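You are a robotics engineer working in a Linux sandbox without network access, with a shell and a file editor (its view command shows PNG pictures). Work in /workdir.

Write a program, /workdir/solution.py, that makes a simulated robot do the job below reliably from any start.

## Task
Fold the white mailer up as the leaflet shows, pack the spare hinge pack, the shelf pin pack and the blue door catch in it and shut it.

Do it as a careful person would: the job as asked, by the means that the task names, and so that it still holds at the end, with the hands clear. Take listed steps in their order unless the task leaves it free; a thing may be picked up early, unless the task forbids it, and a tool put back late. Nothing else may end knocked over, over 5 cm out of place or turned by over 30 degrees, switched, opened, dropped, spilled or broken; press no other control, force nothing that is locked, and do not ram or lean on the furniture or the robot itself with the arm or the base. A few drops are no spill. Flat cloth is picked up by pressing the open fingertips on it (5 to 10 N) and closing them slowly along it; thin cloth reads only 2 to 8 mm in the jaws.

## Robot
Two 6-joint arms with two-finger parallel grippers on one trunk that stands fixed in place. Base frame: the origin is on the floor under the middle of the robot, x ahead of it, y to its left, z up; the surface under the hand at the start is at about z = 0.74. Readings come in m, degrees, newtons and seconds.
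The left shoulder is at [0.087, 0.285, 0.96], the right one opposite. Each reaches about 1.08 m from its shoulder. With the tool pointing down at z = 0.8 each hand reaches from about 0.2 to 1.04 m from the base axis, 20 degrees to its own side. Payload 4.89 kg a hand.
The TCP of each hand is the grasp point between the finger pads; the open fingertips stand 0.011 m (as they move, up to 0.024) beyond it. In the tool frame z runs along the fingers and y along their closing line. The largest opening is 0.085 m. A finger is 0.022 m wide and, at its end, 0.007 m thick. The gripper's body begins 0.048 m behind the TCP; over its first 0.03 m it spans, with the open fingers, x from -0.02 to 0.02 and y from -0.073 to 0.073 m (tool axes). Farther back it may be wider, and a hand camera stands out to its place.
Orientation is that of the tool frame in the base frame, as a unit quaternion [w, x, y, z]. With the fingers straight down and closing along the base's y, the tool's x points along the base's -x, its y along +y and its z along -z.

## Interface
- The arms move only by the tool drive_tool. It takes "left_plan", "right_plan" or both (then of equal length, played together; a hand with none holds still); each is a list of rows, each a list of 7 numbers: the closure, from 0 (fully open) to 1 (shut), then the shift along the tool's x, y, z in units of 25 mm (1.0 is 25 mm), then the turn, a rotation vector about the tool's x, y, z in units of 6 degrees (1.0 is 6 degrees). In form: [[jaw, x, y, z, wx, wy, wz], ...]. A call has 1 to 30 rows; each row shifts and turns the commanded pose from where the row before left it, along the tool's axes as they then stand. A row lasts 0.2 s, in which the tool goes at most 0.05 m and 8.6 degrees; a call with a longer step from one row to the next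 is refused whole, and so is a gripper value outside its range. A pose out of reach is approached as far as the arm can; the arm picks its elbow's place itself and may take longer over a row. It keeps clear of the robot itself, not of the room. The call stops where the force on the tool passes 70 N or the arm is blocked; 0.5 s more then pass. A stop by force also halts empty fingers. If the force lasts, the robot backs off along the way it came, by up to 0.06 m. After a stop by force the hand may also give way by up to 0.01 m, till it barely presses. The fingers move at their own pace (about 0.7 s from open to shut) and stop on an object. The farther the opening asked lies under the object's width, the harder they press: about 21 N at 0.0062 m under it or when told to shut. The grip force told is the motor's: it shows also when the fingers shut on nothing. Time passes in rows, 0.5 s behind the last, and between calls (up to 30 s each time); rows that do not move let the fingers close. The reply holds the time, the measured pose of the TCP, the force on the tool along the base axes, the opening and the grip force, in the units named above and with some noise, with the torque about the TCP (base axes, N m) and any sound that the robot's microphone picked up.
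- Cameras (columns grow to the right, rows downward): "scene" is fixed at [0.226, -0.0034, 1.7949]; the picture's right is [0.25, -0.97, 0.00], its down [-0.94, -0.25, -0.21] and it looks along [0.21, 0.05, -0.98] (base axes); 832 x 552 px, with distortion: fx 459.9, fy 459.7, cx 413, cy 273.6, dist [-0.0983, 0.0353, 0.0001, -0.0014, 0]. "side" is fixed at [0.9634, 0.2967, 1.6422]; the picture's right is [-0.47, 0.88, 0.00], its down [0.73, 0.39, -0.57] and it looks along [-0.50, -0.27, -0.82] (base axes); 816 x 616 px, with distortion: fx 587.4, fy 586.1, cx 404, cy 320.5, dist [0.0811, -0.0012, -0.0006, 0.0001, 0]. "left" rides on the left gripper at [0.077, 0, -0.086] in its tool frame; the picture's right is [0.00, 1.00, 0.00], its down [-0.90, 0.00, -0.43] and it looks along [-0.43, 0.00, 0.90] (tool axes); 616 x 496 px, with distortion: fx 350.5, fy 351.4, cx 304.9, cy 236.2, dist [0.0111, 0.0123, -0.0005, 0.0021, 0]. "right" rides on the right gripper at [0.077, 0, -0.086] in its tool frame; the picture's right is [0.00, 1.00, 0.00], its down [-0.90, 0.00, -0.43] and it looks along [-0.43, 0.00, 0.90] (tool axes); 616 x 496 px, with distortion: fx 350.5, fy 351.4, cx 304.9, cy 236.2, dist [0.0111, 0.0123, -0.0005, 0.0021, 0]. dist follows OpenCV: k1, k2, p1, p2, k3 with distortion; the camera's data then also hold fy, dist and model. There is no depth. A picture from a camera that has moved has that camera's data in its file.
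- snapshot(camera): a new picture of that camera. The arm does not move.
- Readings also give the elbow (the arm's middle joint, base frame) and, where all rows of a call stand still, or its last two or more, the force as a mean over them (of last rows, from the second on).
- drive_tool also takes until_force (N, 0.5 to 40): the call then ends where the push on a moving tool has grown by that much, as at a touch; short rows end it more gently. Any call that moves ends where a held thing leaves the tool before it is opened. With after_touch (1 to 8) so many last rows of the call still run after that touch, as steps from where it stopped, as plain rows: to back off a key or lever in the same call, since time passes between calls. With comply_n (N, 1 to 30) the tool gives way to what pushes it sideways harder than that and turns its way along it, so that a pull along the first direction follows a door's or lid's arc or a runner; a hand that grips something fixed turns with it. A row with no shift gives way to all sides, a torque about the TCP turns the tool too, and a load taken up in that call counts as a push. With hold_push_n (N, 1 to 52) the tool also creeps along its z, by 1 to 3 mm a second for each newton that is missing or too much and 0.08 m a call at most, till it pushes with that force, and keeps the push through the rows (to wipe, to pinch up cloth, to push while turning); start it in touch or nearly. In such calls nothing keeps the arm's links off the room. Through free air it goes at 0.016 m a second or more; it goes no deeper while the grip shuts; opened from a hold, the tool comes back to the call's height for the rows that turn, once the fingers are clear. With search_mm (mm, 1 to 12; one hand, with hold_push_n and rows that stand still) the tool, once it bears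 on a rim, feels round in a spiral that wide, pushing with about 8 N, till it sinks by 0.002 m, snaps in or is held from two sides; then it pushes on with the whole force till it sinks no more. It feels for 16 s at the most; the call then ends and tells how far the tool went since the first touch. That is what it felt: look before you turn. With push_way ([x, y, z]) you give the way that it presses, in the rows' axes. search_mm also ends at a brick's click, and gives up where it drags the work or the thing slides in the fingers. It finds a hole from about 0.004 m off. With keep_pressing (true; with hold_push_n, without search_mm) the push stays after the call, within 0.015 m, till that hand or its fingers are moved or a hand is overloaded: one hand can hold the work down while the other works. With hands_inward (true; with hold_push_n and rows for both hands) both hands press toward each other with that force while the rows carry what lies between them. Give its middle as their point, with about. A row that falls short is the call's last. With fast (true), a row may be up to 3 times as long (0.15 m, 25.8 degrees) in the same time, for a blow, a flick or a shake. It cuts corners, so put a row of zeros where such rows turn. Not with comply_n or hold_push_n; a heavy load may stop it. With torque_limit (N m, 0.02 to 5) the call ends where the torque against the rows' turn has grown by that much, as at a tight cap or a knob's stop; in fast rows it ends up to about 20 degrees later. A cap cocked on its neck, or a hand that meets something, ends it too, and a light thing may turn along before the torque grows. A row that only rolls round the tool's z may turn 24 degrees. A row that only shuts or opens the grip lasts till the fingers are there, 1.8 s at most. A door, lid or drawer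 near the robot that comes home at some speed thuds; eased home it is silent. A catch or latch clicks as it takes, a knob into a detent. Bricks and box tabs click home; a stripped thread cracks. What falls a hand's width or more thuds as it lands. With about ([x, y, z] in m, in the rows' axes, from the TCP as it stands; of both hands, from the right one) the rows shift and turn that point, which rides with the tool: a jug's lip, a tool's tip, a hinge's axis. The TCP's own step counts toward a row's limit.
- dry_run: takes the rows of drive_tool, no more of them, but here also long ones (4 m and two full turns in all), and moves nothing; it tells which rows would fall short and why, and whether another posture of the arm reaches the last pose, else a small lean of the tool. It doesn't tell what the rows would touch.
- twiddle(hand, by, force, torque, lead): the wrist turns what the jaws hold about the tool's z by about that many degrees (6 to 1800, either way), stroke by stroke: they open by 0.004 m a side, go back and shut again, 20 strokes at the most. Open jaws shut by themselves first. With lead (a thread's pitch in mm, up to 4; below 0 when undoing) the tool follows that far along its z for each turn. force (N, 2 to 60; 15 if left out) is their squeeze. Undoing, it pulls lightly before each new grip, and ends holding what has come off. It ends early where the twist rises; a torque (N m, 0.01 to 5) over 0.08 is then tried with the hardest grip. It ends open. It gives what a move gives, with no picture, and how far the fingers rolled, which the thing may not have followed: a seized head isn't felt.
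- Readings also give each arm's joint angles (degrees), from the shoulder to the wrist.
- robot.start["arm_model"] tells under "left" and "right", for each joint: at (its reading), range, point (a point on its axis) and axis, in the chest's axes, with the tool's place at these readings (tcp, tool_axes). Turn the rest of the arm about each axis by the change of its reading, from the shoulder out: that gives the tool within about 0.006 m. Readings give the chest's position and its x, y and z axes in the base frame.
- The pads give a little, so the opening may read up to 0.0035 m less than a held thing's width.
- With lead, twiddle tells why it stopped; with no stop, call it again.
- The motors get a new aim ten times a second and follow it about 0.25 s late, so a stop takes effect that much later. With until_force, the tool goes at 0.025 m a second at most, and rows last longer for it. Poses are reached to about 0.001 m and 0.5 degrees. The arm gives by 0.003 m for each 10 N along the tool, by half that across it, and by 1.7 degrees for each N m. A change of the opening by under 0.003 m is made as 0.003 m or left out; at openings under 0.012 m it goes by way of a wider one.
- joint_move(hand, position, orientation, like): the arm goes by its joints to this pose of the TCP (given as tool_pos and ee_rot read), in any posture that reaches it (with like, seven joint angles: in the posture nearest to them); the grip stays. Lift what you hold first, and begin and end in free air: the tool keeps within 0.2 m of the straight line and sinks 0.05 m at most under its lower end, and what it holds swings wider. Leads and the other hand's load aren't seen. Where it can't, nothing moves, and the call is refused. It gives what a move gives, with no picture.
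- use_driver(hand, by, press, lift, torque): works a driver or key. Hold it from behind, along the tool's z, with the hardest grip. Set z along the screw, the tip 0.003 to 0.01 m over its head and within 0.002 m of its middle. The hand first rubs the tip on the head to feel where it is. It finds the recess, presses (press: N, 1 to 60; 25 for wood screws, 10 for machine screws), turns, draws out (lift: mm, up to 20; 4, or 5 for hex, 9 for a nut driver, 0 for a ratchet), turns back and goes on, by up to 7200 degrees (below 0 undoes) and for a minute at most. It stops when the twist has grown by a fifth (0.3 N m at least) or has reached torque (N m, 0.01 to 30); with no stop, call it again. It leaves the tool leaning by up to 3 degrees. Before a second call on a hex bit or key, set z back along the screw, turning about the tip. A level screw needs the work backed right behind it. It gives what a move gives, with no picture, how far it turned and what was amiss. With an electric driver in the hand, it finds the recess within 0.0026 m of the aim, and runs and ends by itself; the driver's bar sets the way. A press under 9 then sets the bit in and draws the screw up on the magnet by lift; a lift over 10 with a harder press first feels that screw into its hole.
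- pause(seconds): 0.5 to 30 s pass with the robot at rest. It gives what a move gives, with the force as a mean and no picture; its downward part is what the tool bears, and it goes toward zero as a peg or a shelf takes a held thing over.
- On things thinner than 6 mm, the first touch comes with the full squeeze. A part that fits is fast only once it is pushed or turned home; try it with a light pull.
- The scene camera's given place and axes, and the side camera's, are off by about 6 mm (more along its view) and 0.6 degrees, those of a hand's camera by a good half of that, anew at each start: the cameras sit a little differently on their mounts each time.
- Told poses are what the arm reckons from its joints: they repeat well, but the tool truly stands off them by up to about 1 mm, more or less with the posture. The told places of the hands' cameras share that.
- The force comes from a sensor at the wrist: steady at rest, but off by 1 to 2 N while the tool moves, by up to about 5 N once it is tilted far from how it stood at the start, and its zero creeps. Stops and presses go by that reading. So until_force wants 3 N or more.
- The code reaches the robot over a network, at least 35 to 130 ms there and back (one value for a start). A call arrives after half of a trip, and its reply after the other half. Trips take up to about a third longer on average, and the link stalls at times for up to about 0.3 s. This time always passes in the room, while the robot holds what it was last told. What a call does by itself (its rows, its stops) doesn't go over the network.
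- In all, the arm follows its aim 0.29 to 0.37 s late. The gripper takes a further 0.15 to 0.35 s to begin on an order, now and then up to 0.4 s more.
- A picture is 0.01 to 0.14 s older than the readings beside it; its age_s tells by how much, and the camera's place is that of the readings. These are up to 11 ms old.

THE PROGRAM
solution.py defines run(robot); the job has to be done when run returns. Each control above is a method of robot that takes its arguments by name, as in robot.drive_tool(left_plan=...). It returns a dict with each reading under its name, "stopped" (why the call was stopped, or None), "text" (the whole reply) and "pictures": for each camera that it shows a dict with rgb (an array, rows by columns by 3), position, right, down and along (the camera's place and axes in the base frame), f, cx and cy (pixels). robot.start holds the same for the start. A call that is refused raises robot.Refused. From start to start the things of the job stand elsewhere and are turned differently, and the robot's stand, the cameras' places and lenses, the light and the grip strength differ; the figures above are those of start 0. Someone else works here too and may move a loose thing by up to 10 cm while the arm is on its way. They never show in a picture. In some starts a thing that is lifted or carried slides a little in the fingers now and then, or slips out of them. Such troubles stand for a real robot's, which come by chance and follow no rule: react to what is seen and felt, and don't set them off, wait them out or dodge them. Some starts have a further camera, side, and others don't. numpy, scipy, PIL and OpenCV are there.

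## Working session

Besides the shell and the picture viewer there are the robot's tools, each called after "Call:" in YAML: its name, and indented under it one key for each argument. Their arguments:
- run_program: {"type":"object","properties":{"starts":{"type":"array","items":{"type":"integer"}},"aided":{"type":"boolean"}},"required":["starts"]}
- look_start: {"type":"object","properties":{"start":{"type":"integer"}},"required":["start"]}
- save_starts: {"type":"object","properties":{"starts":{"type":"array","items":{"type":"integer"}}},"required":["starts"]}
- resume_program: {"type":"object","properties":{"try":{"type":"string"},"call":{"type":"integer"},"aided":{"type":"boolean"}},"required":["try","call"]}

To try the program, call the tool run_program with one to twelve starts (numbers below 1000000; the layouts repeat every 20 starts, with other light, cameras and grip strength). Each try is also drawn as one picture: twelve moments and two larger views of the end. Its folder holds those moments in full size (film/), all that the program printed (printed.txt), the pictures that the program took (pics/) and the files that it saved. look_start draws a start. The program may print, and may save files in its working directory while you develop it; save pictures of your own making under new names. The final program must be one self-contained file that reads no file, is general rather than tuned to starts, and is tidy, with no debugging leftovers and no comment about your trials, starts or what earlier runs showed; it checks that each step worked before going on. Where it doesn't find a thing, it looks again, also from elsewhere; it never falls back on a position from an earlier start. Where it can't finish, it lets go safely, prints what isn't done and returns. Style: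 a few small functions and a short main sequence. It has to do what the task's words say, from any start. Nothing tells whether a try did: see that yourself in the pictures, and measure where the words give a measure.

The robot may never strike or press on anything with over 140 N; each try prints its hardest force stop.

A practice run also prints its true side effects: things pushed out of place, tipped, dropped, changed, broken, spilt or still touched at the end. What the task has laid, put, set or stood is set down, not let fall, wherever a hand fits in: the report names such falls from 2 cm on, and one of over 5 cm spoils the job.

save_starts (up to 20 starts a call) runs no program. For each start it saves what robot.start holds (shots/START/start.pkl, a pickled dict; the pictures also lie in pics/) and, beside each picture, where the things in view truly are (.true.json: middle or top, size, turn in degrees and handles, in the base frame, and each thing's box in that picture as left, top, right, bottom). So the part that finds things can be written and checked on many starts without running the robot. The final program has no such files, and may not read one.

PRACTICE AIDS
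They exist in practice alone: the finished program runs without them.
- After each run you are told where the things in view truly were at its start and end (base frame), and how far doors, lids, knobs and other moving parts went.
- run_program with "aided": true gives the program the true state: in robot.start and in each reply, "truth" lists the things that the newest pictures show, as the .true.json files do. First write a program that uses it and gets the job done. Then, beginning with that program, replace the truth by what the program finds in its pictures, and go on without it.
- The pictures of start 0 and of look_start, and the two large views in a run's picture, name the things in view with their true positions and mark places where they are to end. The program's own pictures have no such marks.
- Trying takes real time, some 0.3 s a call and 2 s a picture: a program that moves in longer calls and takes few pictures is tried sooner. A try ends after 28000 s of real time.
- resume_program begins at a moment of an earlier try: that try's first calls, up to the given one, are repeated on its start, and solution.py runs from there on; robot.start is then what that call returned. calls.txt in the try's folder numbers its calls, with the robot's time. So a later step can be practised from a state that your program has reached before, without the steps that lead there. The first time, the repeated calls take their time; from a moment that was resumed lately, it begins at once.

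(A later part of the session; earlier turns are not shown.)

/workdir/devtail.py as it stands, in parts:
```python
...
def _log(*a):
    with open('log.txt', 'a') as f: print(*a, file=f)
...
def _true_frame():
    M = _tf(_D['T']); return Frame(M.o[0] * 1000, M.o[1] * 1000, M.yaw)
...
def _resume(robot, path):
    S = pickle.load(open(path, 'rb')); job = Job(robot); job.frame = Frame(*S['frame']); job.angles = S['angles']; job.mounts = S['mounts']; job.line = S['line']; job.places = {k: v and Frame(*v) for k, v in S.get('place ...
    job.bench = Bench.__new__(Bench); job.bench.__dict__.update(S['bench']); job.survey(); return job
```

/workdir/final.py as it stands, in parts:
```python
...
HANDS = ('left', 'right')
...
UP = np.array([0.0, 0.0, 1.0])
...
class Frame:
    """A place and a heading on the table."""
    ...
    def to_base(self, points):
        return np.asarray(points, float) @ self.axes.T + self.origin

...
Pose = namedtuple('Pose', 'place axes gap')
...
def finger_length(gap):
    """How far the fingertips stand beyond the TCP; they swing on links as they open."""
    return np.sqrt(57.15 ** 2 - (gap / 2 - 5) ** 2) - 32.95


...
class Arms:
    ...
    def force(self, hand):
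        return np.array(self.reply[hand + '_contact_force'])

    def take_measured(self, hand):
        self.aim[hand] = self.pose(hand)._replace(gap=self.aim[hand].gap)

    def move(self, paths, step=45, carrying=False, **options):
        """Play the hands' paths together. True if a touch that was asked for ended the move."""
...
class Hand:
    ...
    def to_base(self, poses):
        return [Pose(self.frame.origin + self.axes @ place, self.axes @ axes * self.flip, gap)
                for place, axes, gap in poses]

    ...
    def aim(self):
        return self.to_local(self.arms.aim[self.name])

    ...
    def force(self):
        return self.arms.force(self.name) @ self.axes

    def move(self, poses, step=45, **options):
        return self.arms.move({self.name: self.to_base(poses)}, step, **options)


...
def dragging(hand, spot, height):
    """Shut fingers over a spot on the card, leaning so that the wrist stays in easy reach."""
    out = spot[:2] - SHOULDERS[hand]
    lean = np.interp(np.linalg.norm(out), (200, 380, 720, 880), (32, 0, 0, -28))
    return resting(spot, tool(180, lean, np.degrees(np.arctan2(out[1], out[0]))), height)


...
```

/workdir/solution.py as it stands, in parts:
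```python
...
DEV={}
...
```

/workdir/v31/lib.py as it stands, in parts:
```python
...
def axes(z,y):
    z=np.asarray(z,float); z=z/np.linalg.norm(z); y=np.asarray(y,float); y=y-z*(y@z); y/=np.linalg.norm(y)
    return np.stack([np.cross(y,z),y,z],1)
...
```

Call:
run_program:
  starts: [13,10]
  aided: true

```text
start 13: the program ran to its end; ended at 112 s after 73 calls; force stops 1, the hardest at 70 N; side effects: none; picture: runs/036_start13/film.png
truly, at the start (base frame, m): white mailer middle [0.463, -0.03, 0.741], turned -77.0 degrees; spare hinge pack middle [0.442, 0.337, 0.75], turned 79.0 degrees; white mailer inside top [0.467, -0.029, 0.743], turned -77.0 degrees; shelf pin pack middle [0.493, -0.359, 0.749], turned -178.0 degrees; blue door catch middle [0.691, -0.301, 0.748], turned 123.0 degrees; white mailer right inner wall middle [0.509, -0.234, 0.741], turned to 0.0 degrees (shut 90.0, open 0.0); white mailer left back ear middle [0.527, 0.123, 0.741], turned to 0.0 degrees (shut 90.0, open 0.0); white mailer right wall top middle [0.501, -0.2, 0.741], turned to 0.0 degrees (shut 90.0, open 0.0); white mailer left lid wing middle [0.627, 0.131, 0.741], turned to 0.0 degrees (shut 90.0, open 0.0); white mailer left inner wall middle [0.417, 0.174, 0.741], turned to 0.0 degrees (shut 90.0, open 0.0); white mailer left wall top middle [0.424, 0.141, 0.741], turned to 0.0 degrees (shut 90.0, open 0.0); white mailer left outer wall middle [0.432, 0.107, 0.741], turned to 0.0 degrees (shut 90.0, open 0.0); white mailer right back ear middle [0.587, -0.14, 0.741], turned to 0.0 degrees (shut 90.0, open 0.0); white mailer right outer wall middle [0.493, -0.166, 0.741], turned to 0.0 degrees (shut 90.0, open 0.0); white mailer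 right lid wing middle [0.68, -0.104, 0.741], turned to 0.0 degrees (shut 90.0, open 0.0); white mailer back wall middle [0.558, -0.008, 0.741], turned to -0.0 degrees (shut 90.0, open 0.0)
truly, at the end (base frame, m): white mailer middle [0.461, -0.036, 0.742], turned -76.0 degrees; spare hinge pack middle [0.442, 0.337, 0.75], turned 79.0 degrees; white mailer inside top [0.464, -0.035, 0.743], turned -76.0 degrees; shelf pin pack middle [0.493, -0.359, 0.749], turned -178.0 degrees; blue door catch middle [0.691, -0.301, 0.748], turned 123.0 degrees; white mailer left back ear middle [0.521, 0.119, 0.742], turned to -0.0 degrees (shut 90.0, open 0.0); white mailer right back ear middle [0.587, -0.142, 0.742], turned to -0.0 degrees (shut 90.0, open 0.0); white mailer left lid wing middle [0.621, 0.129, 0.742], turned to 0.1 degrees (shut 90.0, open 0.0); white mailer right lid wing middle [0.68, -0.104, 0.742], turned to 0.1 degrees (shut 90.0, open 0.0); white mailer right outer wall middle [0.495, -0.171, 0.742], turned to 0.0 degrees (shut 90.0, open 0.0); white mailer left outer wall middle [0.426, 0.1, 0.742], turned to 0.0 degrees (shut 90.0, open 0.0); white mailer right wall top middle [0.503, -0.205, 0.742], turned to -0.0 degrees (shut 90.0, open 0.0); white mailer left wall top middle [0.418, 0.134, 0.742], turned to -0.0 degrees (shut 90.0, open 0.0); white mailer back wall middle [0.556, -0.011, 0.742], turned to -0.0 degrees (shut 90.0, open 0.0); white mailer right inner wall middle [0.512, -0.238, 0.742], turned to 0.0 degrees (shut 90.0, open 0.0); white mailer left inner wall middle [0.409, 0.167, 0.742], turned to 0.0 degrees (shut 90.0, open 0.0)
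truly, parts that move: white mailer right inner wall turns from 90 (shut) to 0 (open) degrees: 0 at the start, 0 to 0 on the way, 0 at the end; white mailer left back ear turns from 90 (shut) to 0 (open) degrees: 0 at the start, 0 to 0 on the way, -0 at the end; white mailer right wall top turns from 90 (shut) to 0 (open) degrees: 0 at the start, 0 to 0 on the way, -0 at the end; white mailer left lid wing turns from 90 (shut) to 0 (open) degrees: 0 at the start, 0 to 0.1 on the way, 0.1 at the end; white mailer left inner wall turns from 90 (shut) to 0 (open) degrees: 0 at the start, 0 to 0 on the way, 0 at the end; white mailer left wall top turns from 90 (shut) to 0 (open) degrees: 0 at the start, 0 to 0 on the way, -0 at the end; white mailer left outer wall turns from 90 (shut) to 0 (open) degrees: 0 at the start, 0 to 0 on the way, 0 at the end; white mailer right back ear turns from 90 (shut) to 0 (open) degrees: 0 at the start, 0 to 0 on the way, -0 at the end

start 10: the program ran to its end; ended at 118 s after 73 calls; force stops 0; side effects: none; picture: runs/036_start10/film.png
truly, at the start (base frame, m): white mailer middle [0.565, 0.081, 0.741], turned -110.0 degrees; spare hinge pack middle [0.568, 0.403, 0.75], turned 83.0 degrees; white mailer inside top [0.569, 0.079, 0.743], turned -110.0 degrees; shelf pin pack middle [0.525, -0.249, 0.749], turned -109.0 degrees; blue door catch middle [0.622, -0.213, 0.748], turned 1.0 degrees; white mailer left inner wall middle [0.636, 0.277, 0.741], turned to 0.0 degrees (shut 90.0, open 0.0); white mailer left wall top middle [0.625, 0.245, 0.741], turned to 0.0 degrees (shut 90.0, open 0.0); white mailer left front ear middle [0.52, 0.24, 0.741], turned to -0.0 degrees (shut 90.0, open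 0.0); white mailer left outer wall middle [0.613, 0.212, 0.741], turned to 0.0 degrees (shut 90.0, open 0.0); white mailer right lid wing middle [0.709, -0.099, 0.741], turned to 0.0 degrees (shut 90.0, open 0.0); white mailer left back ear middle [0.702, 0.175, 0.741], turned to 0.0 degrees (shut 90.0, open 0.0); white mailer right back ear middle [0.61, -0.079, 0.741], turned to 0.0 degrees (shut 90.0, open 0.0); tray divider middle [0.467, 0.568, 0.761], turned 0.0 degrees; top tray middle [0.65, 0.59, 0.755], turned -90.0 degrees; white mailer right inner wall middle [0.494, -0.116, 0.741], turned to 0.0 degrees (shut 90.0, open 0.0); white mailer front wall middle [0.473, 0.114, 0.741], turned to 0.0 degrees (shut 90.0, open 0.0)
truly, at the end (base frame, m): white mailer middle [0.565, 0.082, 0.742], turned -108.0 degrees; spare hinge pack middle [0.568, 0.403, 0.75], turned 83.0 degrees; white mailer inside top [0.569, 0.081, 0.743], turned -108.0 degrees; shelf pin pack middle [0.525, -0.249, 0.749], turned -109.0 degrees; blue door catch middle [0.622, -0.213, 0.748], turned 1.0 degrees; white mailer right back ear middle [0.617, -0.075, 0.742], turned to -0.0 degrees (shut 90.0, open 0.0); white mailer left back ear middle [0.698, 0.182, 0.742], turned to -0.0 degrees (shut 90.0, open 0.0); white mailer right lid wing middle [0.716, -0.092, 0.742], turned to 0.1 degrees (shut 90.0, open 0.0); white mailer left lid wing middle [0.788, 0.138, 0.742], turned to 0.1 degrees (shut 90.0, open 0.0); white mailer left outer wall middle [0.607, 0.216, 0.742], turned to 0.0 degrees (shut 90.0, open 0.0); white mailer right outer wall middle [0.523, -0.051, 0.742], turned to 0.0 degrees (shut 90.0, open 0.0); white mailer left wall top middle [0.618, 0.249, 0.742],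 turned to -0.0 degrees (shut 90.0, open 0.0); white mailer right wall top middle [0.513, -0.084, 0.742], turned to -0.0 degrees (shut 90.0, open 0.0); white mailer back wall middle [0.659, 0.053, 0.742], turned to -0.0 degrees (shut 90.0, open 0.0); white mailer left inner wall middle [0.628, 0.282, 0.742], turned to 0.0 degrees (shut 90.0, open 0.0); white mailer right inner wall middle [0.502, -0.117, 0.742], turned to 0.0 degrees (shut 90.0, open 0.0)
truly, parts that move: white mailer left inner wall turns from 90 (shut) to 0 (open) degrees: 0 at the start, 0 to 0 on the way, 0 at the end; white mailer left wall top turns from 90 (shut) to 0 (open) degrees: 0 at the start, 0 to 0 on the way, -0 at the end; white mailer left front ear turns from 90 (shut) to 0 (open) degrees: -0 at the start, -0 to -0 on the way, -0 at the end; white mailer left outer wall turns from 90 (shut) to 0 (open) degrees: 0 at the start, 0 to 0 on the way, 0 at the end; white mailer right lid wing turns from 90 (shut) to 0 (open) degrees: 0 at the start, 0 to 0.1 on the way, 0.1 at the end; white mailer left back ear turns from 90 (shut) to 0 (open) degrees: 0 at the start, 0 to 0 on the way, -0 at the end; white mailer right back ear turns from 90 (shut) to 0 (open) degrees: 0 at the start, 0 to 0 on the way, -0 at the end; white mailer right inner wall turns from 90 (shut) to 0 (open) degrees: 0 at the start, 0 to 0 on the way, 0 at the end
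```

```bash
cd /workdir && for s in 13 10; do grep "####" runs/036_start$s/log.txt | cut -c1-170; echo; done
```

```text
#### dx=-65 step=20 depth=-5 lean=0 gap=0 cam=180 {}: ok moved -54,0,0.2 F [array([ 5.,  0., 12.]), array([ 4., -1., 11.])]
#### dx=65 step=20 depth=-5 lean=0 gap=0 cam=180 {}: ok moved 52,-0,-0.2 F [array([-6.,  0., 14.]), array([-5.,  0., 12.])]
#### dx=-62 step=20 depth=-5 lean=0 gap=0 cam=180 {}: ok moved -51,-0,0.5 F [array([ 5.,  2., 12.]), array([ 4., -1.,  8.])]
#### dx=65 step=7 depth=-5 lean=0 gap=0 cam=180 {}: ok moved 59,0,-0.2 F [array([-6., -0., 13.]), array([-6.,  0., 12.])]
#### dx=-70 step=20 depth=-5 lean=0 gap=0 cam=180 {}: ok moved -59,-0,0.2 F [array([ 9.,  0., 21.]), array([ 4., -0., 11.])]
#### dx=65 step=20 depth=-2 lean=0 gap=0 cam=180 {}: SPIKE stopped in row 6 (left moved 23,-5,2.2 F [array([-0.,  0.,  0.]), array([-0.,  1.,  2.])]
#### dx=-35 step=20 depth=-5 lean=0 gap=0 cam=180 {}: ok moved -28,0,0.1 F [array([ 6., -0., 11.]), array([ 5., -0., 10.])]
#### dx=65 step=20 depth=-5 lean=15 gap=0 cam=180 {}: ok moved 53,0,-0.5 F [array([-5., -1., 11.]), array([-5.,  0., 12.])]
#### dx=-59 step=20 depth=-5 lean=0 gap=0 cam=180 {}: ok moved -48,-0,0.5 F [array([ 8.,  0., 18.]), array([ 5., -1., 10.])]
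#### dx=65 step=20 depth=-5 lean=-15 gap=0 cam=180 {}: ok moved 55,-2,0.9 F [array([-6.,  1., 14.]), array([-6., -1., 12.])]
#### dx=-66 step=20 depth=-5 lean=0 gap=0 cam=180 {}: ok moved -54,1,-0.8 F [array([ 5.,  0., 10.]), array([ 4.,  0., 11.])]
#### dx=65 step=20 depth=-5 lean=0 gap=30 cam=180 {}: ok moved 59,1,-0.4 F [array([-6.,  1., 13.]), array([-6., -0., 12.])]
#### dx=-72 step=20 depth=-5 lean=0 gap=0 cam=180 {}: ok moved -58,1,-0.2 F [array([ 3., -1., 11.]), array([ 5.,  0., 11.])]
#### dx=65 step=20 depth=-5 lean=0 gap=0 cam=100 {}: ok moved 57,-0,-0.1 F [array([-6.,  0., 13.]), array([-6.,  0., 12.])]
#### dx=-71 step=20 depth=-5 lean=0 gap=0 cam=180 {}: ok moved -59,0,-0.0 F [array([ 4.,  1., 11.]), array([ 5., -1., 11.])]
#### dx=65 step=7 depth=-2.5 lean=0 gap=0 cam=180 {}: ok moved 55,0,-0.6 F [array([-4., -0.,  8.]), array([-4., -0.,  6.])]
#### dx=-67 step=20 depth=-5 lean=0 gap=0 cam=180 {}: ok moved -57,0,-0.1 F [array([ 7.,  1., 17.]), array([ 6., -1., 15.])]
#### dx=65 step=20 depth=-5 lean=25 gap=0 cam=180 {}: ok moved 53,-1,0.1 F [array([-4.,  1., 12.]), array([-5.,  0., 12.])]

#### dx=-65 step=20 depth=-5 lean=0 gap=0 cam=180 {}: ok moved -55,-0,0.1 F [array([ 5.,  1., 12.]), array([ 4., -0., 11.])]
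#### dx=65 step=20 depth=-5 lean=0 gap=0 cam=180 {}: ok moved 56,0,0.3 F [array([-8., -0., 14.]), array([-6.,  0., 12.])]
#### dx=-66 step=20 depth=-5 lean=0 gap=0 cam=180 {}: ok moved -54,-1,0.1 F [array([ 5.,  1., 10.]), array([ 4., -0., 10.])]
#### dx=65 step=7 depth=-5 lean=0 gap=0 cam=180 {}: ok moved 58,1,-0.1 F [array([-6.,  2., 12.]), array([-6., -1., 12.])]
#### dx=-70 step=20 depth=-5 lean=0 gap=0 cam=180 {}: ok moved -56,1,-0.8 F [array([4., 1., 8.]), array([ 4., -1.,  9.])]
#### dx=65 step=20 depth=-2 lean=0 gap=0 cam=180 {}: ok moved 38,-2,2.2 F [array([-3., -0.,  5.]), array([-2.,  1.,  5.])]
#### dx=-51 step=20 depth=-5 lean=0 gap=0 cam=180 {}: ok moved -43,-0,0.2 F [array([ 7.,  0., 15.]), array([ 6.,  0., 14.])]
#### dx=65 step=20 depth=-5 lean=15 gap=0 cam=180 {}: ok moved 55,-0,0.5 F [array([-5.,  1., 12.]), array([-6.,  0., 12.])]
#### dx=-64 step=20 depth=-5 lean=0 gap=0 cam=180 {}: ok moved -52,-1,-0.0 F [array([ 4.,  1., 10.]), array([ 4., -2., 10.])]
#### dx=65 step=20 depth=-5 lean=-15 gap=0 cam=180 {}: ok moved 57,2,-0.4 F [array([-5., -0., 11.]), array([-6., -3., 13.])]
#### dx=-69 step=20 depth=-5 lean=0 gap=0 cam=180 {}: ok moved -54,-0,-0.1 F [array([ 4.,  0., 10.]), array([ 5., -1., 10.])]
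#### dx=65 step=20 depth=-5 lean=0 gap=30 cam=180 {}: ok moved 57,1,-0.1 F [array([-4.,  0., 12.]), array([-7.,  0., 12.])]
#### dx=-71 step=20 depth=-5 lean=0 gap=0 cam=180 {}: ok moved -61,-1,-0.1 F [array([ 4.,  1., 10.]), array([ 4., -0., 10.])]
#### dx=65 step=20 depth=-5 lean=0 gap=0 cam=100 {}: ok moved 56,1,0.1 F [array([-6.,  0., 12.]), array([-6.,  0., 12.])]
#### dx=-66 step=20 depth=-5 lean=0 gap=0 cam=180 {}: ok moved -56,-0,-0.1 F [array([ 4.,  0., 10.]), array([ 4.,  1., 10.])]
#### dx=65 step=7 depth=-2.5 lean=0 gap=0 cam=180 {}: ok moved 54,0,0.7 F [array([-3., -0.,  5.]), array([-3.,  0.,  8.])]
#### dx=-65 step=20 depth=-5 lean=0 gap=0 cam=180 {}: ok moved -55,0,-0.0 F [array([ 5.,  0., 14.]), array([ 7., -1., 16.])]
#### dx=65 step=20 depth=-5 lean=25 gap=0 cam=180 {}: ok moved 55,1,-0.1 F [array([-5.,  1., 11.]), array([-6.,  2., 14.])]
```

```bash
cd /workdir && grep -n "^ *8[0-4]\b\|^8[0-4]" runs/035_start16/calls.txt | cut -c1-150; ls runs/035_start16/state*.pkl | head; cat > exp37.py <<'EOF'
def _exp(robot):
    job = _resume(robot, '/workdir/runs/035_start16/state82.pkl'); arms = job.arms
    X0 = job.frame.x
    def slide(dx, step=20, depth=-5, pair=((-209, 0, 3), (209, 0, 3)), gap=0, **opt):
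        f = _true_frame(); job.frame = f
        g = Frame(f.x + dx, f.y, -90)
        def pose(h, spot, z):
            p = dragging(h, spot, z)
            return Pose(p.place + p.axes[:, 2] * (finger_length(0) - finger_length(gap)), p.axes, gap)
        def mv(st, step, **o):
            arms.move({h: [pose(h, fr.to_base(s), z) for fr, z in st] for h, s in zip(HANDS, pair)}, step, **o)
        mv([(f, 30), (f, 30)], 45); mv([(f, 6), (f, depth), (f, depth)], 12)
        try:
            mv([(f, depth), (g, depth), (g, depth)], step, **opt); ok = 'ok'
        except Hitch as e: ok = 'SPIKE ' + str(e)[:22]
        F = [arms.force(h).round(0).tolist() for h in HANDS]
        for h in HANDS: arms.take_measured(h)
        arms.move({h: [arms.aim[h]._replace(place=arms.aim[h].place + 25 * UP)] for h in HANDS}, 20)
        t = _true_frame()
        _log(f'#### dx={dx:.0f} step={step} depth={depth} pair={pair[1]} gap={gap} {opt}: {ok} moved {t.x - f.x:.0f},{t.y - f.y:.0f},{t.yaw - f.yaw:.1f} F {F}')
    for v in (dict(step=7), dict(), dict(step=12), dict(step=7, depth=-8), dict(step=20, depth=-9), dict(gap=30), dict(step=7), dict(step=4), dict(step=7, gap=30), dict(step=7, pair=((-140, 0, 3), (140, 0, 3))), dict(step=20, pair=((-140, 0, 3), (140, 0, 3)))):
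        slide(100, **v)
        slide(X0 - _true_frame().x, step=12)
DEV['run'] = _exp
EOF
./build "DEV={}" exp37.py
```

```text
80:80 139.6 s snapshot
81:81 139.8 s snapshot
82:82 139.9 s snapshot
83:83 143.6 s dry_run
84:84 147.3 s drive_tool
runs/035_start16/state104.pkl
runs/035_start16/state115.pkl
runs/035_start16/state126.pkl
runs/035_start16/state138.pkl
runs/035_start16/state156.pkl
runs/035_start16/state175.pkl
runs/035_start16/state193.pkl
runs/035_start16/state211.pkl
runs/035_start16/state23.pkl
runs/035_start16/state241.pkl
1398 solution.py
```

Call:
resume_program:
  try: "035_start16"
  call: 82
  aided: true

```text
start 16: the program crashed; ended at 292 s after 90 calls; force stops 5, the hardest at 70 N; side effects: spares box right inner is still touched; spares box left inner is still touched; picture: runs/037_start16/film.png
truly, at the start (base frame, m): white mailer middle [0.369, 0.085, 0.741], turned -66.0 degrees; spare hinge pack middle [0.328, 0.4, 0.75], turned -53.0 degrees; white mailer inside top [0.373, 0.087, 0.743], turned -66.0 degrees; shelf pin pack middle [0.497, -0.331, 0.749], turned -106.0 degrees; blue door catch middle [0.303, -0.221, 0.748], turned 48.0 degrees; white mailer left lid wing middle [0.5, 0.274, 0.741], turned to 0.0 degrees (shut 90.0, open 0.0); white mailer tuck flap middle [0.632, 0.201, 0.741], turned to -0.0 degrees (shut 90.0, open 0.0); white mailer lid middle [0.547, 0.163, 0.741], turned to -0.0 degrees (shut 90.0, open 0.0); white mailer right inner wall middle [0.453, -0.106, 0.741], turned to 0.0 degrees (shut 90.0, open 0.0); white mailer left back ear middle [0.403, 0.248, 0.741], turned to 0.0 degrees (shut 90.0, open 0.0); white mailer right wall top middle [0.439, -0.075, 0.741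], turned to 0.0 degrees (shut 90.0, open 0.0); white mailer back wall middle [0.459, 0.125, 0.741], turned to -0.0 degrees (shut 90.0, open 0.0); white mailer right back ear middle [0.512, 0.001, 0.741], turned to 0.0 degrees (shut 90.0, open 0.0); mailer leaflet middle [0.829, 0.046, 0.873], turned -90.0 degrees; white mailer right outer wall middle [0.425, -0.043, 0.741], turned to 0.0 degrees (shut 90.0, open 0.0); white mailer right lid wing middle [0.597, 0.054, 0.741], turned to 0.0 degrees (shut 90.0, open 0.0)
truly, at the end (base frame, m): white mailer middle [0.438, 0.048, 0.742], turned -89.0 degrees; spare hinge pack middle [0.328, 0.4, 0.75], turned -53.0 degrees; white mailer inside top [0.442, 0.048, 0.743], turned -89.0 degrees; shelf pin pack middle [0.497, -0.331, 0.749], turned -106.0 degrees; blue door catch middle [0.398, -0.274, 0.748], turned 90.0 degrees; white mailer right inner wall middle [0.442, -0.162, 0.741], turned to 0.2 degrees (shut 90.0, open 0.0); white mailer left inner wall middle [0.434, 0.257, 0.741], turned to 0.2 degrees (shut 90.0, open 0.0); white mailer right wall top middle [0.442, -0.127, 0.742], turned to -0.2 degrees (shut 90.0, open 0.0); white mailer left wall top middle [0.435, 0.222, 0.742], turned to -0.2 degrees (shut 90.0, open 0.0); white mailer right outer wall middle [0.441, -0.092, 0.742], turned to 0.0 degrees (shut 90.0, open 0.0); white mailer left outer wall middle [0.436, 0.187, 0.742], turned to 0.0 degrees (shut 90.0, open 0.0); white mailer left back ear middle [0.519, 0.182, 0.769], turned to -21.1 degrees (shut 90.0, open 0.0); white mailer right back ear middle [0.525, -0.083, 0.769], turned to -22.7 degrees (shut 90.0, open 0.0); white mailer right front ear middle [0.344, -0.089, 0.742], turned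 to 0.4 degrees (shut 90.0, open 0.0); white mailer left front ear middle [0.339, 0.18, 0.742], turned to 0.0 degrees (shut 90.0, open 0.0); white mailer left lid wing middle [0.529, 0.17, 0.868], turned to 0.1 degrees (shut 90.0, open 0.0)
truly, parts that move: white mailer left lid wing turns from 90 (shut) to 0 (open) degrees: 0 at the start, 0 to 0.1 on the way, 0.1 at the end; white mailer tuck flap turns from 90 (shut) to 0 (open) degrees: -0 at the start, -0 to 119.5 on the way, 49.7 at the end; white mailer lid turns from 90 (shut) to 0 (open) degrees: -0 at the start, -0 to 7.7 on the way, 1.4 at the end; white mailer right inner wall turns from 90 (shut) to 0 (open) degrees: 0 at the start, 0 to 0.4 on the way, 0.2 at the end; white mailer left back ear turns from 90 (shut) to 0 (open) degrees: 0 at the start, -53.8 to 0 on the way, -21.1 at the end; white mailer right wall top turns from 90 (shut) to 0 (open) degrees: 0 at the start, -0.3 to 0.3 on the way, -0.2 at the end; white mailer back wall turns from 90 (shut) to 0 (open) degrees: -0 at the start, -0 to 155.9 on the way, 88 at the end; white mailer right back ear turns from 90 (shut) to 0 (open) degrees: 0 at the start, -53.8 to 0.1 on the way, -22.7 at the end
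Traceback (most recent call last):
  File "solution.py", line 1369, in run
    try: (DEV.get('run') or _run)(_Proxy(robot))
         ~~~~~~~~~~~~~~~~~~~~~~~~^^^^^^^^^^^^^^^
  File "solution.py", line 1397, in _exp
    slide(X0 - _true_frame().x, step=12)
    ~~~~~^^^^^^^^^^^^^^^^^^^^^^^^^^^^^^^
  File "solution.py", line 1386, in slide
    mv([(f, 30), (f, 30)], 45); mv([(f, 6), (f, depth), (f, depth)], 12)
                                ~~^^^^^^^^^^^^^^^^^^^^^^^^^^^^^^^^^^^^^^
  File "solution.py", line 1385, in mv
    arms.move({h: [pose(h, fr.to_base(s), z) for fr, z in st] for h, s in zip(HANDS, pair)}, step, **o)
    ~~~~~~~~~^^^^^^^^^^^^^^^^^^^^^^^^^^^^^^^^^^^^^^^^^^^^^^^^^^^^^^^^^^^^^^^^^^^^^^^^^^^^^^^^^^^^^^^^^^
  File "solution.py", line 519, in move
    raise Hitch(stopped)
<run_path>.Hitch: stopped in row 4 (left hand): the force on the tool passed its limit at 70 N (the readings are from after the stop); the commanded pose is now the measured one
```

```bash
cd /workdir && cut -c1-190 runs/037_start16/log.txt | grep -v "^\[[0-9]*\] [0-9]*s *[a-z_<]* l r$" | head -90
```

```text
Mon Dec 28 15:57:03 2026
== survey @4 frame 372 42 -88.5 err 0.1 -1.2 0.16 tuck:57/50 0.85/435
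[6] 148s mv<slide lF-1,-4,16 rF1,-3,8
[7] 152s mv<slide lF1,-7,15 rF-1,-6,11 M(1,85,-1,t0)
#### dx=100 step=7 depth=-5 pair=(209, 0, 3) gap=0 {}: ok moved 85,1,-0.9 F [[-7.0, -1.0, 15.0], [-6.0, 1.0, 11.0]]
[9] 155s mv<slide l r M(-0,0,-0,t0)
[10] 156s mv<slide lF-1,-2,12 rF2,-6,23
[11] 159s mv<slide lF-0,6,14 rF-1,7,20 M(-1,-68,-0,t0)
#### dx=-86 step=12 depth=-5 pair=(209, 0, 3) gap=0 {}: ok moved -70,-0,-0.4 F [[6.0, 0.0, 14.0], [7.0, 1.0, 20.0]]
[13] 161s mv<slide l r M(0,0,0,t0)
[14] 163s mv<slide lF-1,-2,15 rF0,-3,12
[15] 164s mv<slide lF-1,-1,3 rF-1,1,4 M(-1,28,0,t0) STOP stopped in row 6 (left hand): the force on the tool passed its limit at 70
#### dx=100 step=20 depth=-5 pair=(209, 0, 3) gap=0 {}: SPIKE stopped in row 6 (left moved 28,1,-0.1 F [[-1.0, 0.0, 3.0], [1.0, 1.0, 4.0]]
[17] 167s mv<slide l r M(0,-0,0,t0)
[18] 168s mv<slide lF-1,-4,16 rF1,-4,11
[19] 170s mv<slide lF-1,5,14 rF-1,2,10 M(-1,-34,0,t0)
#### dx=-45 step=12 depth=-5 pair=(209, 0, 3) gap=0 {}: ok moved -35,0,0.1 F [[6.0, 1.0, 14.0], [2.0, 1.0, 10.0]]
[21] 172s mv<slide l r M(0,0,0,t0)
[22] 174s mv<slide lF-1,-3,14 rF-0,-2,12
[23] 177s mv<slide lF-0,-7,15 rF-1,-7,14 Lbe=-22 Rbe=-22 M(-1,81,0,t0)
#### dx=100 step=12 depth=-5 pair=(209, 0, 3) gap=0 {}: ok moved 82,0,0.5 F [[-7.0, 0.0, 15.0], [-7.0, 1.0, 14.0]]
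[25] 179s mv<slide l r M(-0,0,-0,t0)
[26] 180s mv<slide lF-0,-2,11 rF0,-3,11
[27] 183s mv<slide lF1,5,11 rF-1,2,8 M(-1,-74,-0,t0)
#### dx=-91 step=12 depth=-5 pair=(209, 0, 3) gap=0 {}: ok moved -75,0,-0.0 F [[5.0, -1.0, 11.0], [2.0, 1.0, 8.0]]
[29] 185s mv<slide l r M(-0,-0,-0,t0)
[30] 187s mv<slide lF-1,-5,22 rF3,-8,30
[31] 191s mv<slide lF-1,-10,23 rF0,-15,32 M(-1,87,-0,t0)
#### dx=100 step=7 depth=-8 pair=(209, 0, 3) gap=0 {}: ok moved 88,1,-0.3 F [[-10.0, 1.0, 23.0], [-14.0, -1.0, 32.0]]
[33] 193s mv<slide l r M(-0,-0,-0,t0)
[34] 195s mv<slide lF-1,-3,13 rF0,-2,10
[35] 198s mv<slide lF-1,4,11 rF-0,2,7 M(-1,-84,-0,t0)
#### dx=-104 step=12 depth=-5 pair=(209, 0, 3) gap=0 {}: ok moved -86,0,0.3 F [[4.0, 1.0, 11.0], [2.0, 0.0, 7.0]]
[37] 200s mv<slide l r M(0,0,-0,t0)
[38] 202s mv<slide lF-1,-6,28 rF3,-9,34
[39] 203s mv<slide lF1,-1,3 r M(0,14,1,t0) STOP stopped in row 4 (left hand): the force on the tool passed its limit at 70
#### dx=100 step=20 depth=-9 pair=(209, 0, 3) gap=0 {}: SPIKE stopped in row 4 (left moved 12,1,0.2 F [[-1.0, -1.0, 3.0], [0.0, -0.0, 1.0]]
[41] 205s mv<slide l r M(-0,-0,0,t0)
[42] 207s mv<slide lF-1,-4,16 rF1,-4,11
[43] 209s mv<slide lF-1,6,13 rF-0,4,9 M(-1,-22,-1,t0)
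#### dx=-30 step=12 depth=-5 pair=(209, 0, 3) gap=0 {}: ok moved -24,0,-0.5 F [[6.0, 1.0, 14.0], [4.0, 0.0, 9.0]]
[45] 212s mv<slide l w30 r w30 M(-0,0,-0,t0)
[46] 213s mv<slide lF1,-4,15 w30 rF-8,-7,22 w32
[47] 214s mv<slide lF-1,1,5 w30 rF-0,-4,6 w30 M(1,18,-0,t0) STOP stopped in row 4 (right hand): the force on the tool passed its limit at 70
[48] 216s slide l w30 r w30
#### dx=100 step=20 depth=-5 pair=(209, 0, 3) gap=30 {}: SPIKE stopped in row 4 (righ moved 17,-1,-0.0 F [[1.0, 1.0, 5.0], [-4.0, 0.0, 6.0]]
[49] 217s mv<slide l r M(-0,0,-0,t0)
[50] 219s mv<slide lF-1,-4,17 rF2,-6,15
[51] 221s mv<slide lF-1,4,15 rF0,5,13 M(-0,-17,-0,t0)
#### dx=-24 step=12 depth=-5 pair=(209, 0, 3) gap=0 {}: ok moved -19,0,-0.1 F [[4.0, 1.0, 15.0], [5.0, -0.0, 13.0]]
[53] 223s mv<slide l r M(-0,-0,0,t0)
[54] 224s mv<slide lF-0,-2,13 rF0,-2,12
[55] 228s mv<slide lF1,-6,15 rF-2,-7,14 M(-1,85,0,t0)
#### dx=100 step=7 depth=-5 pair=(209, 0, 3) gap=0 {}: ok moved 86,1,-0.1 F [[-6.0, -1.0, 15.0], [-7.0, 2.0, 14.0]]
[57] 231s mv<slide l r M(-0,0,0,t0)
[58] 232s mv<slide lF2,-1,14 rF0,-3,11
[59] 235s mv<slide lF-1,5,12 rF-1,2,8 M(-0,-74,0,t0)
#### dx=-91 step=12 depth=-5 pair=(209, 0, 3) gap=0 {}: ok moved -75,0,0.5 F [[5.0, 1.0, 12.0], [2.0, 0.0, 8.0]]
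[61] 237s mv<slide l r M(0,0,-0,t0)
[62] 239s mv<slide lF-1,-3,13 rF2,-7,21
[63] 245s mv<slide lF-1,-6,13 rF-0,-10,22 M(0,88,-0,t0)
#### dx=100 step=4 depth=-5 pair=(209, 0, 3) gap=0 {}: ok moved 89,0,-0.0 F [[-6.0, 1.0, 13.0], [-10.0, 0.0, 22.0]]
[65] 247s mv<slide l r M(0,0,-0,t0)
[66] 248s mv<slide lF-1,-2,13 rF1,-4,11
[67] 251s mv<slide lF-0,4,11 rF0,3,10 M(-1,-85,-0,t0)
#### dx=-105 step=12 depth=-5 pair=(209, 0, 3) gap=0 {}: ok moved -86,0,-0.1 F [[4.0, 0.0, 12.0], [3.0, -0.0, 10.0]]
[69] 254s mv<slide l w30 r w30 M(-0,-0,-0,t0)
[70] 256s mv<slide lF1,-3,14 w30 rF-3,-3,14 w31
[71] 260s mv<slide lF-0,-6,16 w31 rF-1,-7,14 w30 M(1,94,-0,t0)
[72] 261s slide l w30 r w30
#### dx=100 step=7 depth=-5 pair=(209, 0, 3) gap=30 {}: ok moved 94,-1,-0.4 F [[-6.0, 0.0, 16.0], [-8.0, 0.0, 14.0]]
[73] 263s mv<slide l r M(-0,0,0,t0)
[74] 264s mv<slide lF-1,-3,14 rF0,-2,11
[75] 267s mv<slide lF-1,4,11 rF0,3,10 M(-0,-93,0,t0)
#### dx=-113 step=12 depth=-5 pair=(209, 0, 3) gap=0 {}: ok moved -94,0,-0.1 F [[4.0, 1.0, 11.0], [3.0, -0.0, 10.0]]
[77] 270s mv<slide l r M(-0,0,0,t0)
[78] 271s mv<slide lF-2,-3,14 rF3,-6,22
[79] 275s mv<slide lF-2,-7,17 rF0,-12,25 M(-2,90,0,t0)
#### dx=100 step=7 depth=-5 pair=(140, 0, 3) gap=0 {}: ok moved 91,1,0.8 F [[-7.0, 2.0, 17.0], [-12.0, -0.0, 25.0]]
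[81] 278s mv<slide l r M(-0,-0,1,t0)
[82] 279s mv<slide lF-1,-3,14 rF1,-3,12
[83] 282s mv<slide lF0,5,13 rF1,3,9 M(-1,-90,-0,t0)
#### dx=-111 step=12 depth=-5 pair=(209, 0, 3) gap=0 {}: ok moved -91,0,-0.5 F [[5.0, -0.0, 13.0], [3.0, -0.0, 9.0]]
[85] 285s mv<slide l r M(0,0,0,t0)
[86] 286s mv<slide lF-2,-3,13 rF3,-6,22
[87] 288s mv<slide lF-1,-1,4 rF1,6,7 M(0,48,2,t0) STOP stopped in row 6 (left hand): the force on the tool passed its limit at 70
#### dx=100 step=20 depth=-5 pair=(140, 0, 3) gap=0 {}: SPIKE stopped in row 6 (left moved 47,0,1.1 F [[-2.0, 1.0, 4.0], [6.0, -1.0, 7.0]]
[89] 290s mv<slide l r M(0,-0,-0,t0)
[90] 292s mv<slide lF-0,-1,4 r  STOP stopped in row 4 (left hand): the force on the tool passed its limit at 70
Traceback (most recent call last):
```

```bash
cd /workdir && for s in 16 123 2 0 127 254 9; do echo "--- $s"; grep -B4 -A1 "pry<raise_front" runs/035_start$s/log.txt | grep "pry<raise_front\|PRINT" | cut -c1-150; done; grep -h "STOP" runs/035_*/log.txt | grep -v "slide_mailer\|left the tool\|was asked" | cut -c1-170
```

```text
--- 16
[143] 227s pry<raise_front_wall l
[144] 228s pry<raise_front_wall lF-1,-23,7 M(-0,9,-1,t0)
[145] 230s pry<raise_front_wall lF-2,-25,10
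[146] 232s pry<raise_front_wall l M(-0,12,-1,t0)
[161] 268s pry<raise_front_wall l
[162] 270s pry<raise_front_wall lF-1,-23,10 M(0,7,-1,t0)
[163] 271s pry<raise_front_wall lF-1,-27,13
[164] 272s pry<raise_front_wall lF-2,-31,14
[165] 274s pry<raise_front_wall lF-5,-14,16 F=60 M(-1,12,-2,t0)
--- 123
[159] 266s pry<raise_front_wall l
[160] 268s pry<raise_front_wall lF-2,-25,10 M(1,7,-1,t0)
[161] 270s pry<raise_front_wall lF-3,-12,12 F=62
--- 2
[122] 201s pry<raise_front_wall l
[123] 203s pry<raise_front_wall lF-2,-22,9 M(1,8,-1,t0)
[124] 204s pry<raise_front_wall lF-2,-23,9
[125] 205s pry<raise_front_wall lF-1,-29,10
[126] 207s pry<raise_front_wall lF-2,-12,12 F=62 M(1,12,-2,t0)
--- 0
[111] 184s pry<raise_front_wall l
[112] 186s pry<raise_front_wall lF-3,-30,12 M(1,7,-1,t0)
[113] 188s pry<raise_front_wall lF-4,-13,14 F=63
--- 127
[160] 247s pry<raise_front_wall l
[161] 249s pry<raise_front_wall lF-1,-26,6 M(-0,7,-1,t0)
[162] 251s pry<raise_front_wall lF-5,-11,10 F=63
--- 254
[121] 197s pry<raise_front_wall l
[122] 199s pry<raise_front_wall lF-4,-25,9 M(1,8,-1,t0)
[123] 200s pry<raise_front_wall lF-4,-28,9
[124] 202s pry<raise_front_wall lF-4,-11,12 F=62
--- 9
[194] 318s pry<raise_front_wall l
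[195] 320s pry<raise_front_wall lF-3,-23,7 M(2,6,-1,t0)
[196] 321s pry<raise_front_wall lF-4,-29,11
[197] 323s pry<raise_front_wall lF-6,-12,13 F=62
[17] 27s set_down<set_aside r w50  STOP stopped in row 3 (right hand): the force on the tool changed by as much as
[253] 500s set_down<pack l w49  STOP stopped in row 4 (left hand): the force on the tool changed by as much as w
[265] 516s pick_up<pack r w68  STOP stopped in row 3 (right hand): the force on the tool changed by as much as
[297] 569s set_down<pack r w50  STOP stopped in row 4 (right hand): the force on the tool changed by as much as
[17] 27s set_down<set_aside l w49  STOP stopped in row 3 (left hand): the force on the tool changed by as much as w
[44] 73s set_down<set_aside r w41  STOP stopped in row 3 (right hand): the force on the tool changed by as much as
[317] 625s set_down<pack r w41  STOP stopped in row 4 (right hand): the force on the tool changed by as much as
[333] 654s set_down<pack r w50  STOP stopped in row 4 (right hand): the force on the tool changed by as much as
[301] 569s set_down<pack l w49  STOP stopped in row 4 (left hand): the force on the tool changed by as much as w
[333] 627s set_down<pack r w50  STOP stopped in row 4 (right hand): the force on the tool changed by as much as
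[17] 26s set_down<set_aside r w50  STOP stopped in row 3 (right hand): the force on the tool changed by as much as
[247] 468s pry<raise_side_wall lF2,-1,5 M(2,3,-1,t0) STOP stopped in row 5 (right hand): the force on the tool passed its limit at 70
[258] 487s pry<raise_side_wall l M(2,2,-0,t0) STOP stopped in row 5 (right hand): the force on the tool passed its limit at 70
[366] 687s set_down<pack l w49  STOP stopped in row 4 (left hand): the force on the tool changed by as much as w
[279] 536s set_down<pack l w49  STOP stopped in row 4 (left hand): the force on the tool changed by as much as w
[298] 570s set_down<pack r w42  STOP stopped in row 4 (right hand): the force on the tool changed by as much as
[314] 602s set_down<pack r w50  STOP stopped in row 4 (right hand): the force on the tool changed by as much as
[62] 106s raise_back_wall<attempt l B=78 lid=5 tuck=50 STOP stopped in row 9 (left hand): the force on the tool passed its limit at 70
[17] 26s set_down<set_aside l w49  STOP stopped in row 3 (left hand): the force on the tool changed by as much as w
```

```bash
cd /workdir && ./lv 035_start246 40 110 | head -70; cat t8.py
```

```text
[41] 62s pry lF-0,27,0 tuck=3
[42] 64s pry lF-2,9,6 tuck=64
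[43] 66s sweep l tuck=29
[44] 68s sweep lF1,4,0 tuck=119
[46] 72s crease_tuck l tuck=66
== survey @51 frame 370 1 -90.6 err -0.2 -0.8 -0.05 tuck:59/66 0.79/355 0.81/358
[54] 85s hold rF2,-2,12
[55] 86s press rF-0,-6,38
[57] 92s pinch l w3 tuck=90
[58] 95s carry_lid l w3 B=95 lid=8 tuck=18
[60] 102s carry_lid l B=44 lid=1 tuck=47
[62] 106s raise_back_wall l B=78 lid=5 tuck=50 STOP row 9 (left hand): passed its limit at 70
PRINT hitch: row 9 (left hand): passed its limit at 70 N (the readings are from after the stop); the commanded pose is now the measured
[63] 107s lift r B=56 lid=2 M(0,-68,1,t0)
[64] 111s stand_back l r M(-4,-74,4,t0)
== survey @67 frame 295 6 -86.6 err -0.5 -0.7 -0.04 B:45/56 0.15/-205 0.17/-175 0.97/349 0.95/351
[68] 123s hold r B=44 M(0,1,-0,t0)
[70] 124s hold rF3,-3,15
[71] 125s press rF1,-5,40
[74] 133s raise_back_wall lF0,4,1 B=133
[75] 134s raise_back_wall lF-4,7,41 B=144 Lbe=-11 Rbe=-11
[76] 139s wait B=155 Lbe=-52 Rbe=-52
[77] 141s raise_back_wall l B=87 Lbe=-23 Rbe=-23
== survey @82 frame 295 6 -86.6 err 0.1 -0.6 -0.04 F:-6/0 0.78/424 0.78/419
[83] 153s hold r w7   ["right hand out of reach, approached as far as the arm can: row 11 (row 11: the arm would meet the robot's body;
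[85] 154s hold r   ["right hand out of reach, approached as far as the arm can: row 4 (row 4: the arm would meet the robot's body; shor
[86] 155s press r   ["right hand out of reach, approached as far as the arm can: row 1 (row 1: the arm would meet the robot's body; sho
PRINT hitch: the right hand finds nothing to press on
== survey @91 frame 296 6 -86.6 err 0.2 -0.4 -0.05 F:-6/0 Lfe:8/0 Rfe:8/0 0.77/415 0.83/409
[92] 166s hold r w7   ["right hand out of reach, approached as far as the arm can: row 11 (row 11: the arm would meet the robot's body;
[94] 168s hold r   ["right hand out of reach, approached as far as the arm can: row 4 (row 4: the arm would meet the robot's body; shor
[95] 169s press r   ["right hand out of reach, approached as far as the arm can: row 1 (row 1: the arm would meet the robot's body; sho
PRINT hitch: the right hand finds nothing to press on
== survey @100 frame 296 6 -86.6 err 0.3 -0.5 -0.03 Lfe:8/0 Rfe:8/0 0.78/419 0.82/412
[101] 180s hold r w8   ["right hand out of reach, approached as far as the arm can: row 11 (row 11: the arm would meet the robot's body
[103] 182s hold r   ["right hand out of reach, approached as far as the arm can: row 4 (row 4: the arm would meet the robot's body; sho
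[104] 183s press r   ["right hand out of reach, approached as far as the arm can: row 1 (row 1: the arm would meet the robot's body; sh
PRINT hitch: the right hand finds nothing to press on
== survey @109 frame 296 6 -86.6 err 0.2 -0.5 -0.04 Lfe:8/0 Rfe:8/0 0.78/421 0.83/414
[110] 194s hold r w7   ["right hand out of reach, approached as far as the arm can: row 11 (row 11: the arm would meet the robot's body
from t5 import *
R=[]
for run in sys.argv[1:]:
    for d in load(run):
        if 'confirm' in d['where']:
            v=[View(d['camera'],d['picture'],d['mounts'][d['camera']].copy())]; F=Frame(*d['frame']); A=d['angles']
            n=len(edges_seen(v[0],F,fold(A)).points)
            e=[evidence(v,Frame(F.x+r*way(a)[0],F.y+r*way(a)[1],F.yaw),A) for r in (0,12,40) for a in ((0,) if r==0 else (0,90,180,270,45))]
            R.append((run[4:],d['n'],d['camera'],n,e[0],max(e[1:6]),max(e[6:])))
for cam in ('scene','left','right'):
    X=np.array([r[3:] for r in R if r[2]==cam]); print(cam,len(X))
    for k,name in ((1,'here'),(2,'12mm'),(3,'40mm')): print('  ',name,np.percentile(X[:,k],(0,5,50,95,100)).round(0))
print([ (r[0],r[1],r[2][0],round(r[4])) for r in sorted([r for r in R if r[2]!='scene'],key=lambda r:r[4])[:8]])
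```

```bash
cd /workdir && W=170 ./lv 035_start16 139 166 | head -40; W=170 ./lv 035_start16 241 285 | head -60; grep -h "press<hold" runs/035_*/log.txt | sed 's/.*F[-0-9]*,[-0-9]*,\([0-9]*\).*/\1/' | tr '\n' ' '
```

```text
[139] 219s hold r B=80 M(-0,2,-0,t0)
[141] 220s hold rF0,-1,3
[142] 221s press rF1,-5,28
[144] 228s pry lF-1,-23,7 M(-0,9,-1,t0)
[145] 230s pry lF-2,-25,10
[146] 232s pry l M(-0,12,-1,t0)
== survey @156 frame 512 40 -89.8 err 0.1 -1.2 0.33 F:-6/0 tuck:57/50 Lfe:8/0 Rfe:8/0 0.82/435 0.75/432
[157] 260s hold r M(-1,1,-0,t0)
[159] 261s hold rF-0,-0,4
[160] 262s press rF2,-4,29
[162] 270s pry lF-1,-23,10 M(0,7,-1,t0)
[163] 271s pry lF-1,-27,13
[164] 272s pry lF-2,-31,14
[165] 274s pry lF-5,-14,16 F=60 M(-1,12,-2,t0)
[166] 276s sweep l F=26
[244] 462s hold rF0,-1,7
[245] 463s press rF5,-7,34
[247] 468s pry lF2,-1,5 M(2,3,-1,t0) STOP row 5 (right hand): passed its limit at 70
PRINT hitch: row 5 (right hand): passed its limit at 70 N (the readings are from after the stop); the commanded pose is now the measured one
== survey @252 frame 524 37 -91.8 err 1.0 -1.8 0.07 tuck:56/50 0.81/500 0.65/370
[253] 480s hold r M(-1,1,-0,t0)
[255] 481s hold rF1,-2,8
[256] 482s press rF5,-7,34
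[258] 487s pry l M(2,2,-0,t0) STOP row 5 (right hand): passed its limit at 70
PRINT hitch: row 5 (right hand): passed its limit at 70 N (the readings are from after the stop); the commanded pose is now the measured one
== survey @263 frame 524 34 -92.0 err 1.1 -2.0 0.04  0.79/502 0.69/377
[264] 500s hold r M(-1,2,-0,t0)
[266] 501s hold rF1,-1,8
[267] 502s press rF5,-7,34
[269] 506s pry lF-23,0,2 M(2,2,-0,t0)
[270] 507s pry lF-24,-1,2
[271] 508s pry lF-27,-0,2
[272] 511s pry lF-8,-1,13 Lwt=5 Liw=60
[273] 512s sweep l Lwt=0 Liw=27
[274] 515s sweep l Low=4 Lwt=12 Liw=131
[276] 524s raise_side_wall l w60 Low=1 Lwt=1 Liw=74
[277] 526s pinch lF5,1,1 w3 Liw=86
[278] 529s raise_side_wall lF-2,3,-3 w3 Low=86 Lwt=-2 Liw=21
[279] 531s raise_side_wall l w50 Low=42 Liw=58
[280] 534s roll_side_wall lF2,3,1
[281] 536s roll_side_wall lF-1,4,-0 Low=90
[282] 539s roll_side_wall lF-1,3,3 w45 Lwt=12 Liw=116
[283] 542s roll_side_wall lF4,4,1 w9 Lfe=90 Lbe=90 Lwt=57 Liw=122
[284] 546s roll_side_wall lF5,-0,18 w10 Lwt=82 Liw=99  ['heard: click, click']
[285] 548s roll_side_wall lF2,-1,38 w10
28 37 28 24 24 36 32 25 24 31 28 36 27 23 23 35 32 25 24 33 27 36 27 23 22 32 34 23 23 32 33 37 28 29 23 23 34 34 34 34 23 23 23 31 25 38 28 25 24 33 33 24 24 32 32 38 40 [86] 155s press<hold r   ["right hand out of reach, approached as far as the arm can: row 1 (row 1: the arm would meet the robot's body; short by 0.0 m and 0.0 degrees)"] [95] 169s press<hold r   ["right hand out of reach, approached as far as the arm can: row 1 (row 1: the arm would meet the robot's body; short by 0.0 m and 0.0 degrees)"] [104] 183s press<hold r   ["right hand out of reach, approached as far as the arm can: row 1 (row 1: the arm would meet the robot's body; short by 0.0 m and 0.0 degrees)"] [113] 197s press<hold r   ["right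 hand out of reach, approached as far as the arm can: row 1 (row 1: the arm would meet the robot's body; short by 0.0 m and 0.0 degrees)"] 32 38 34 24 25 34 34 24 27 38 31 23 24 34 32 24 
```

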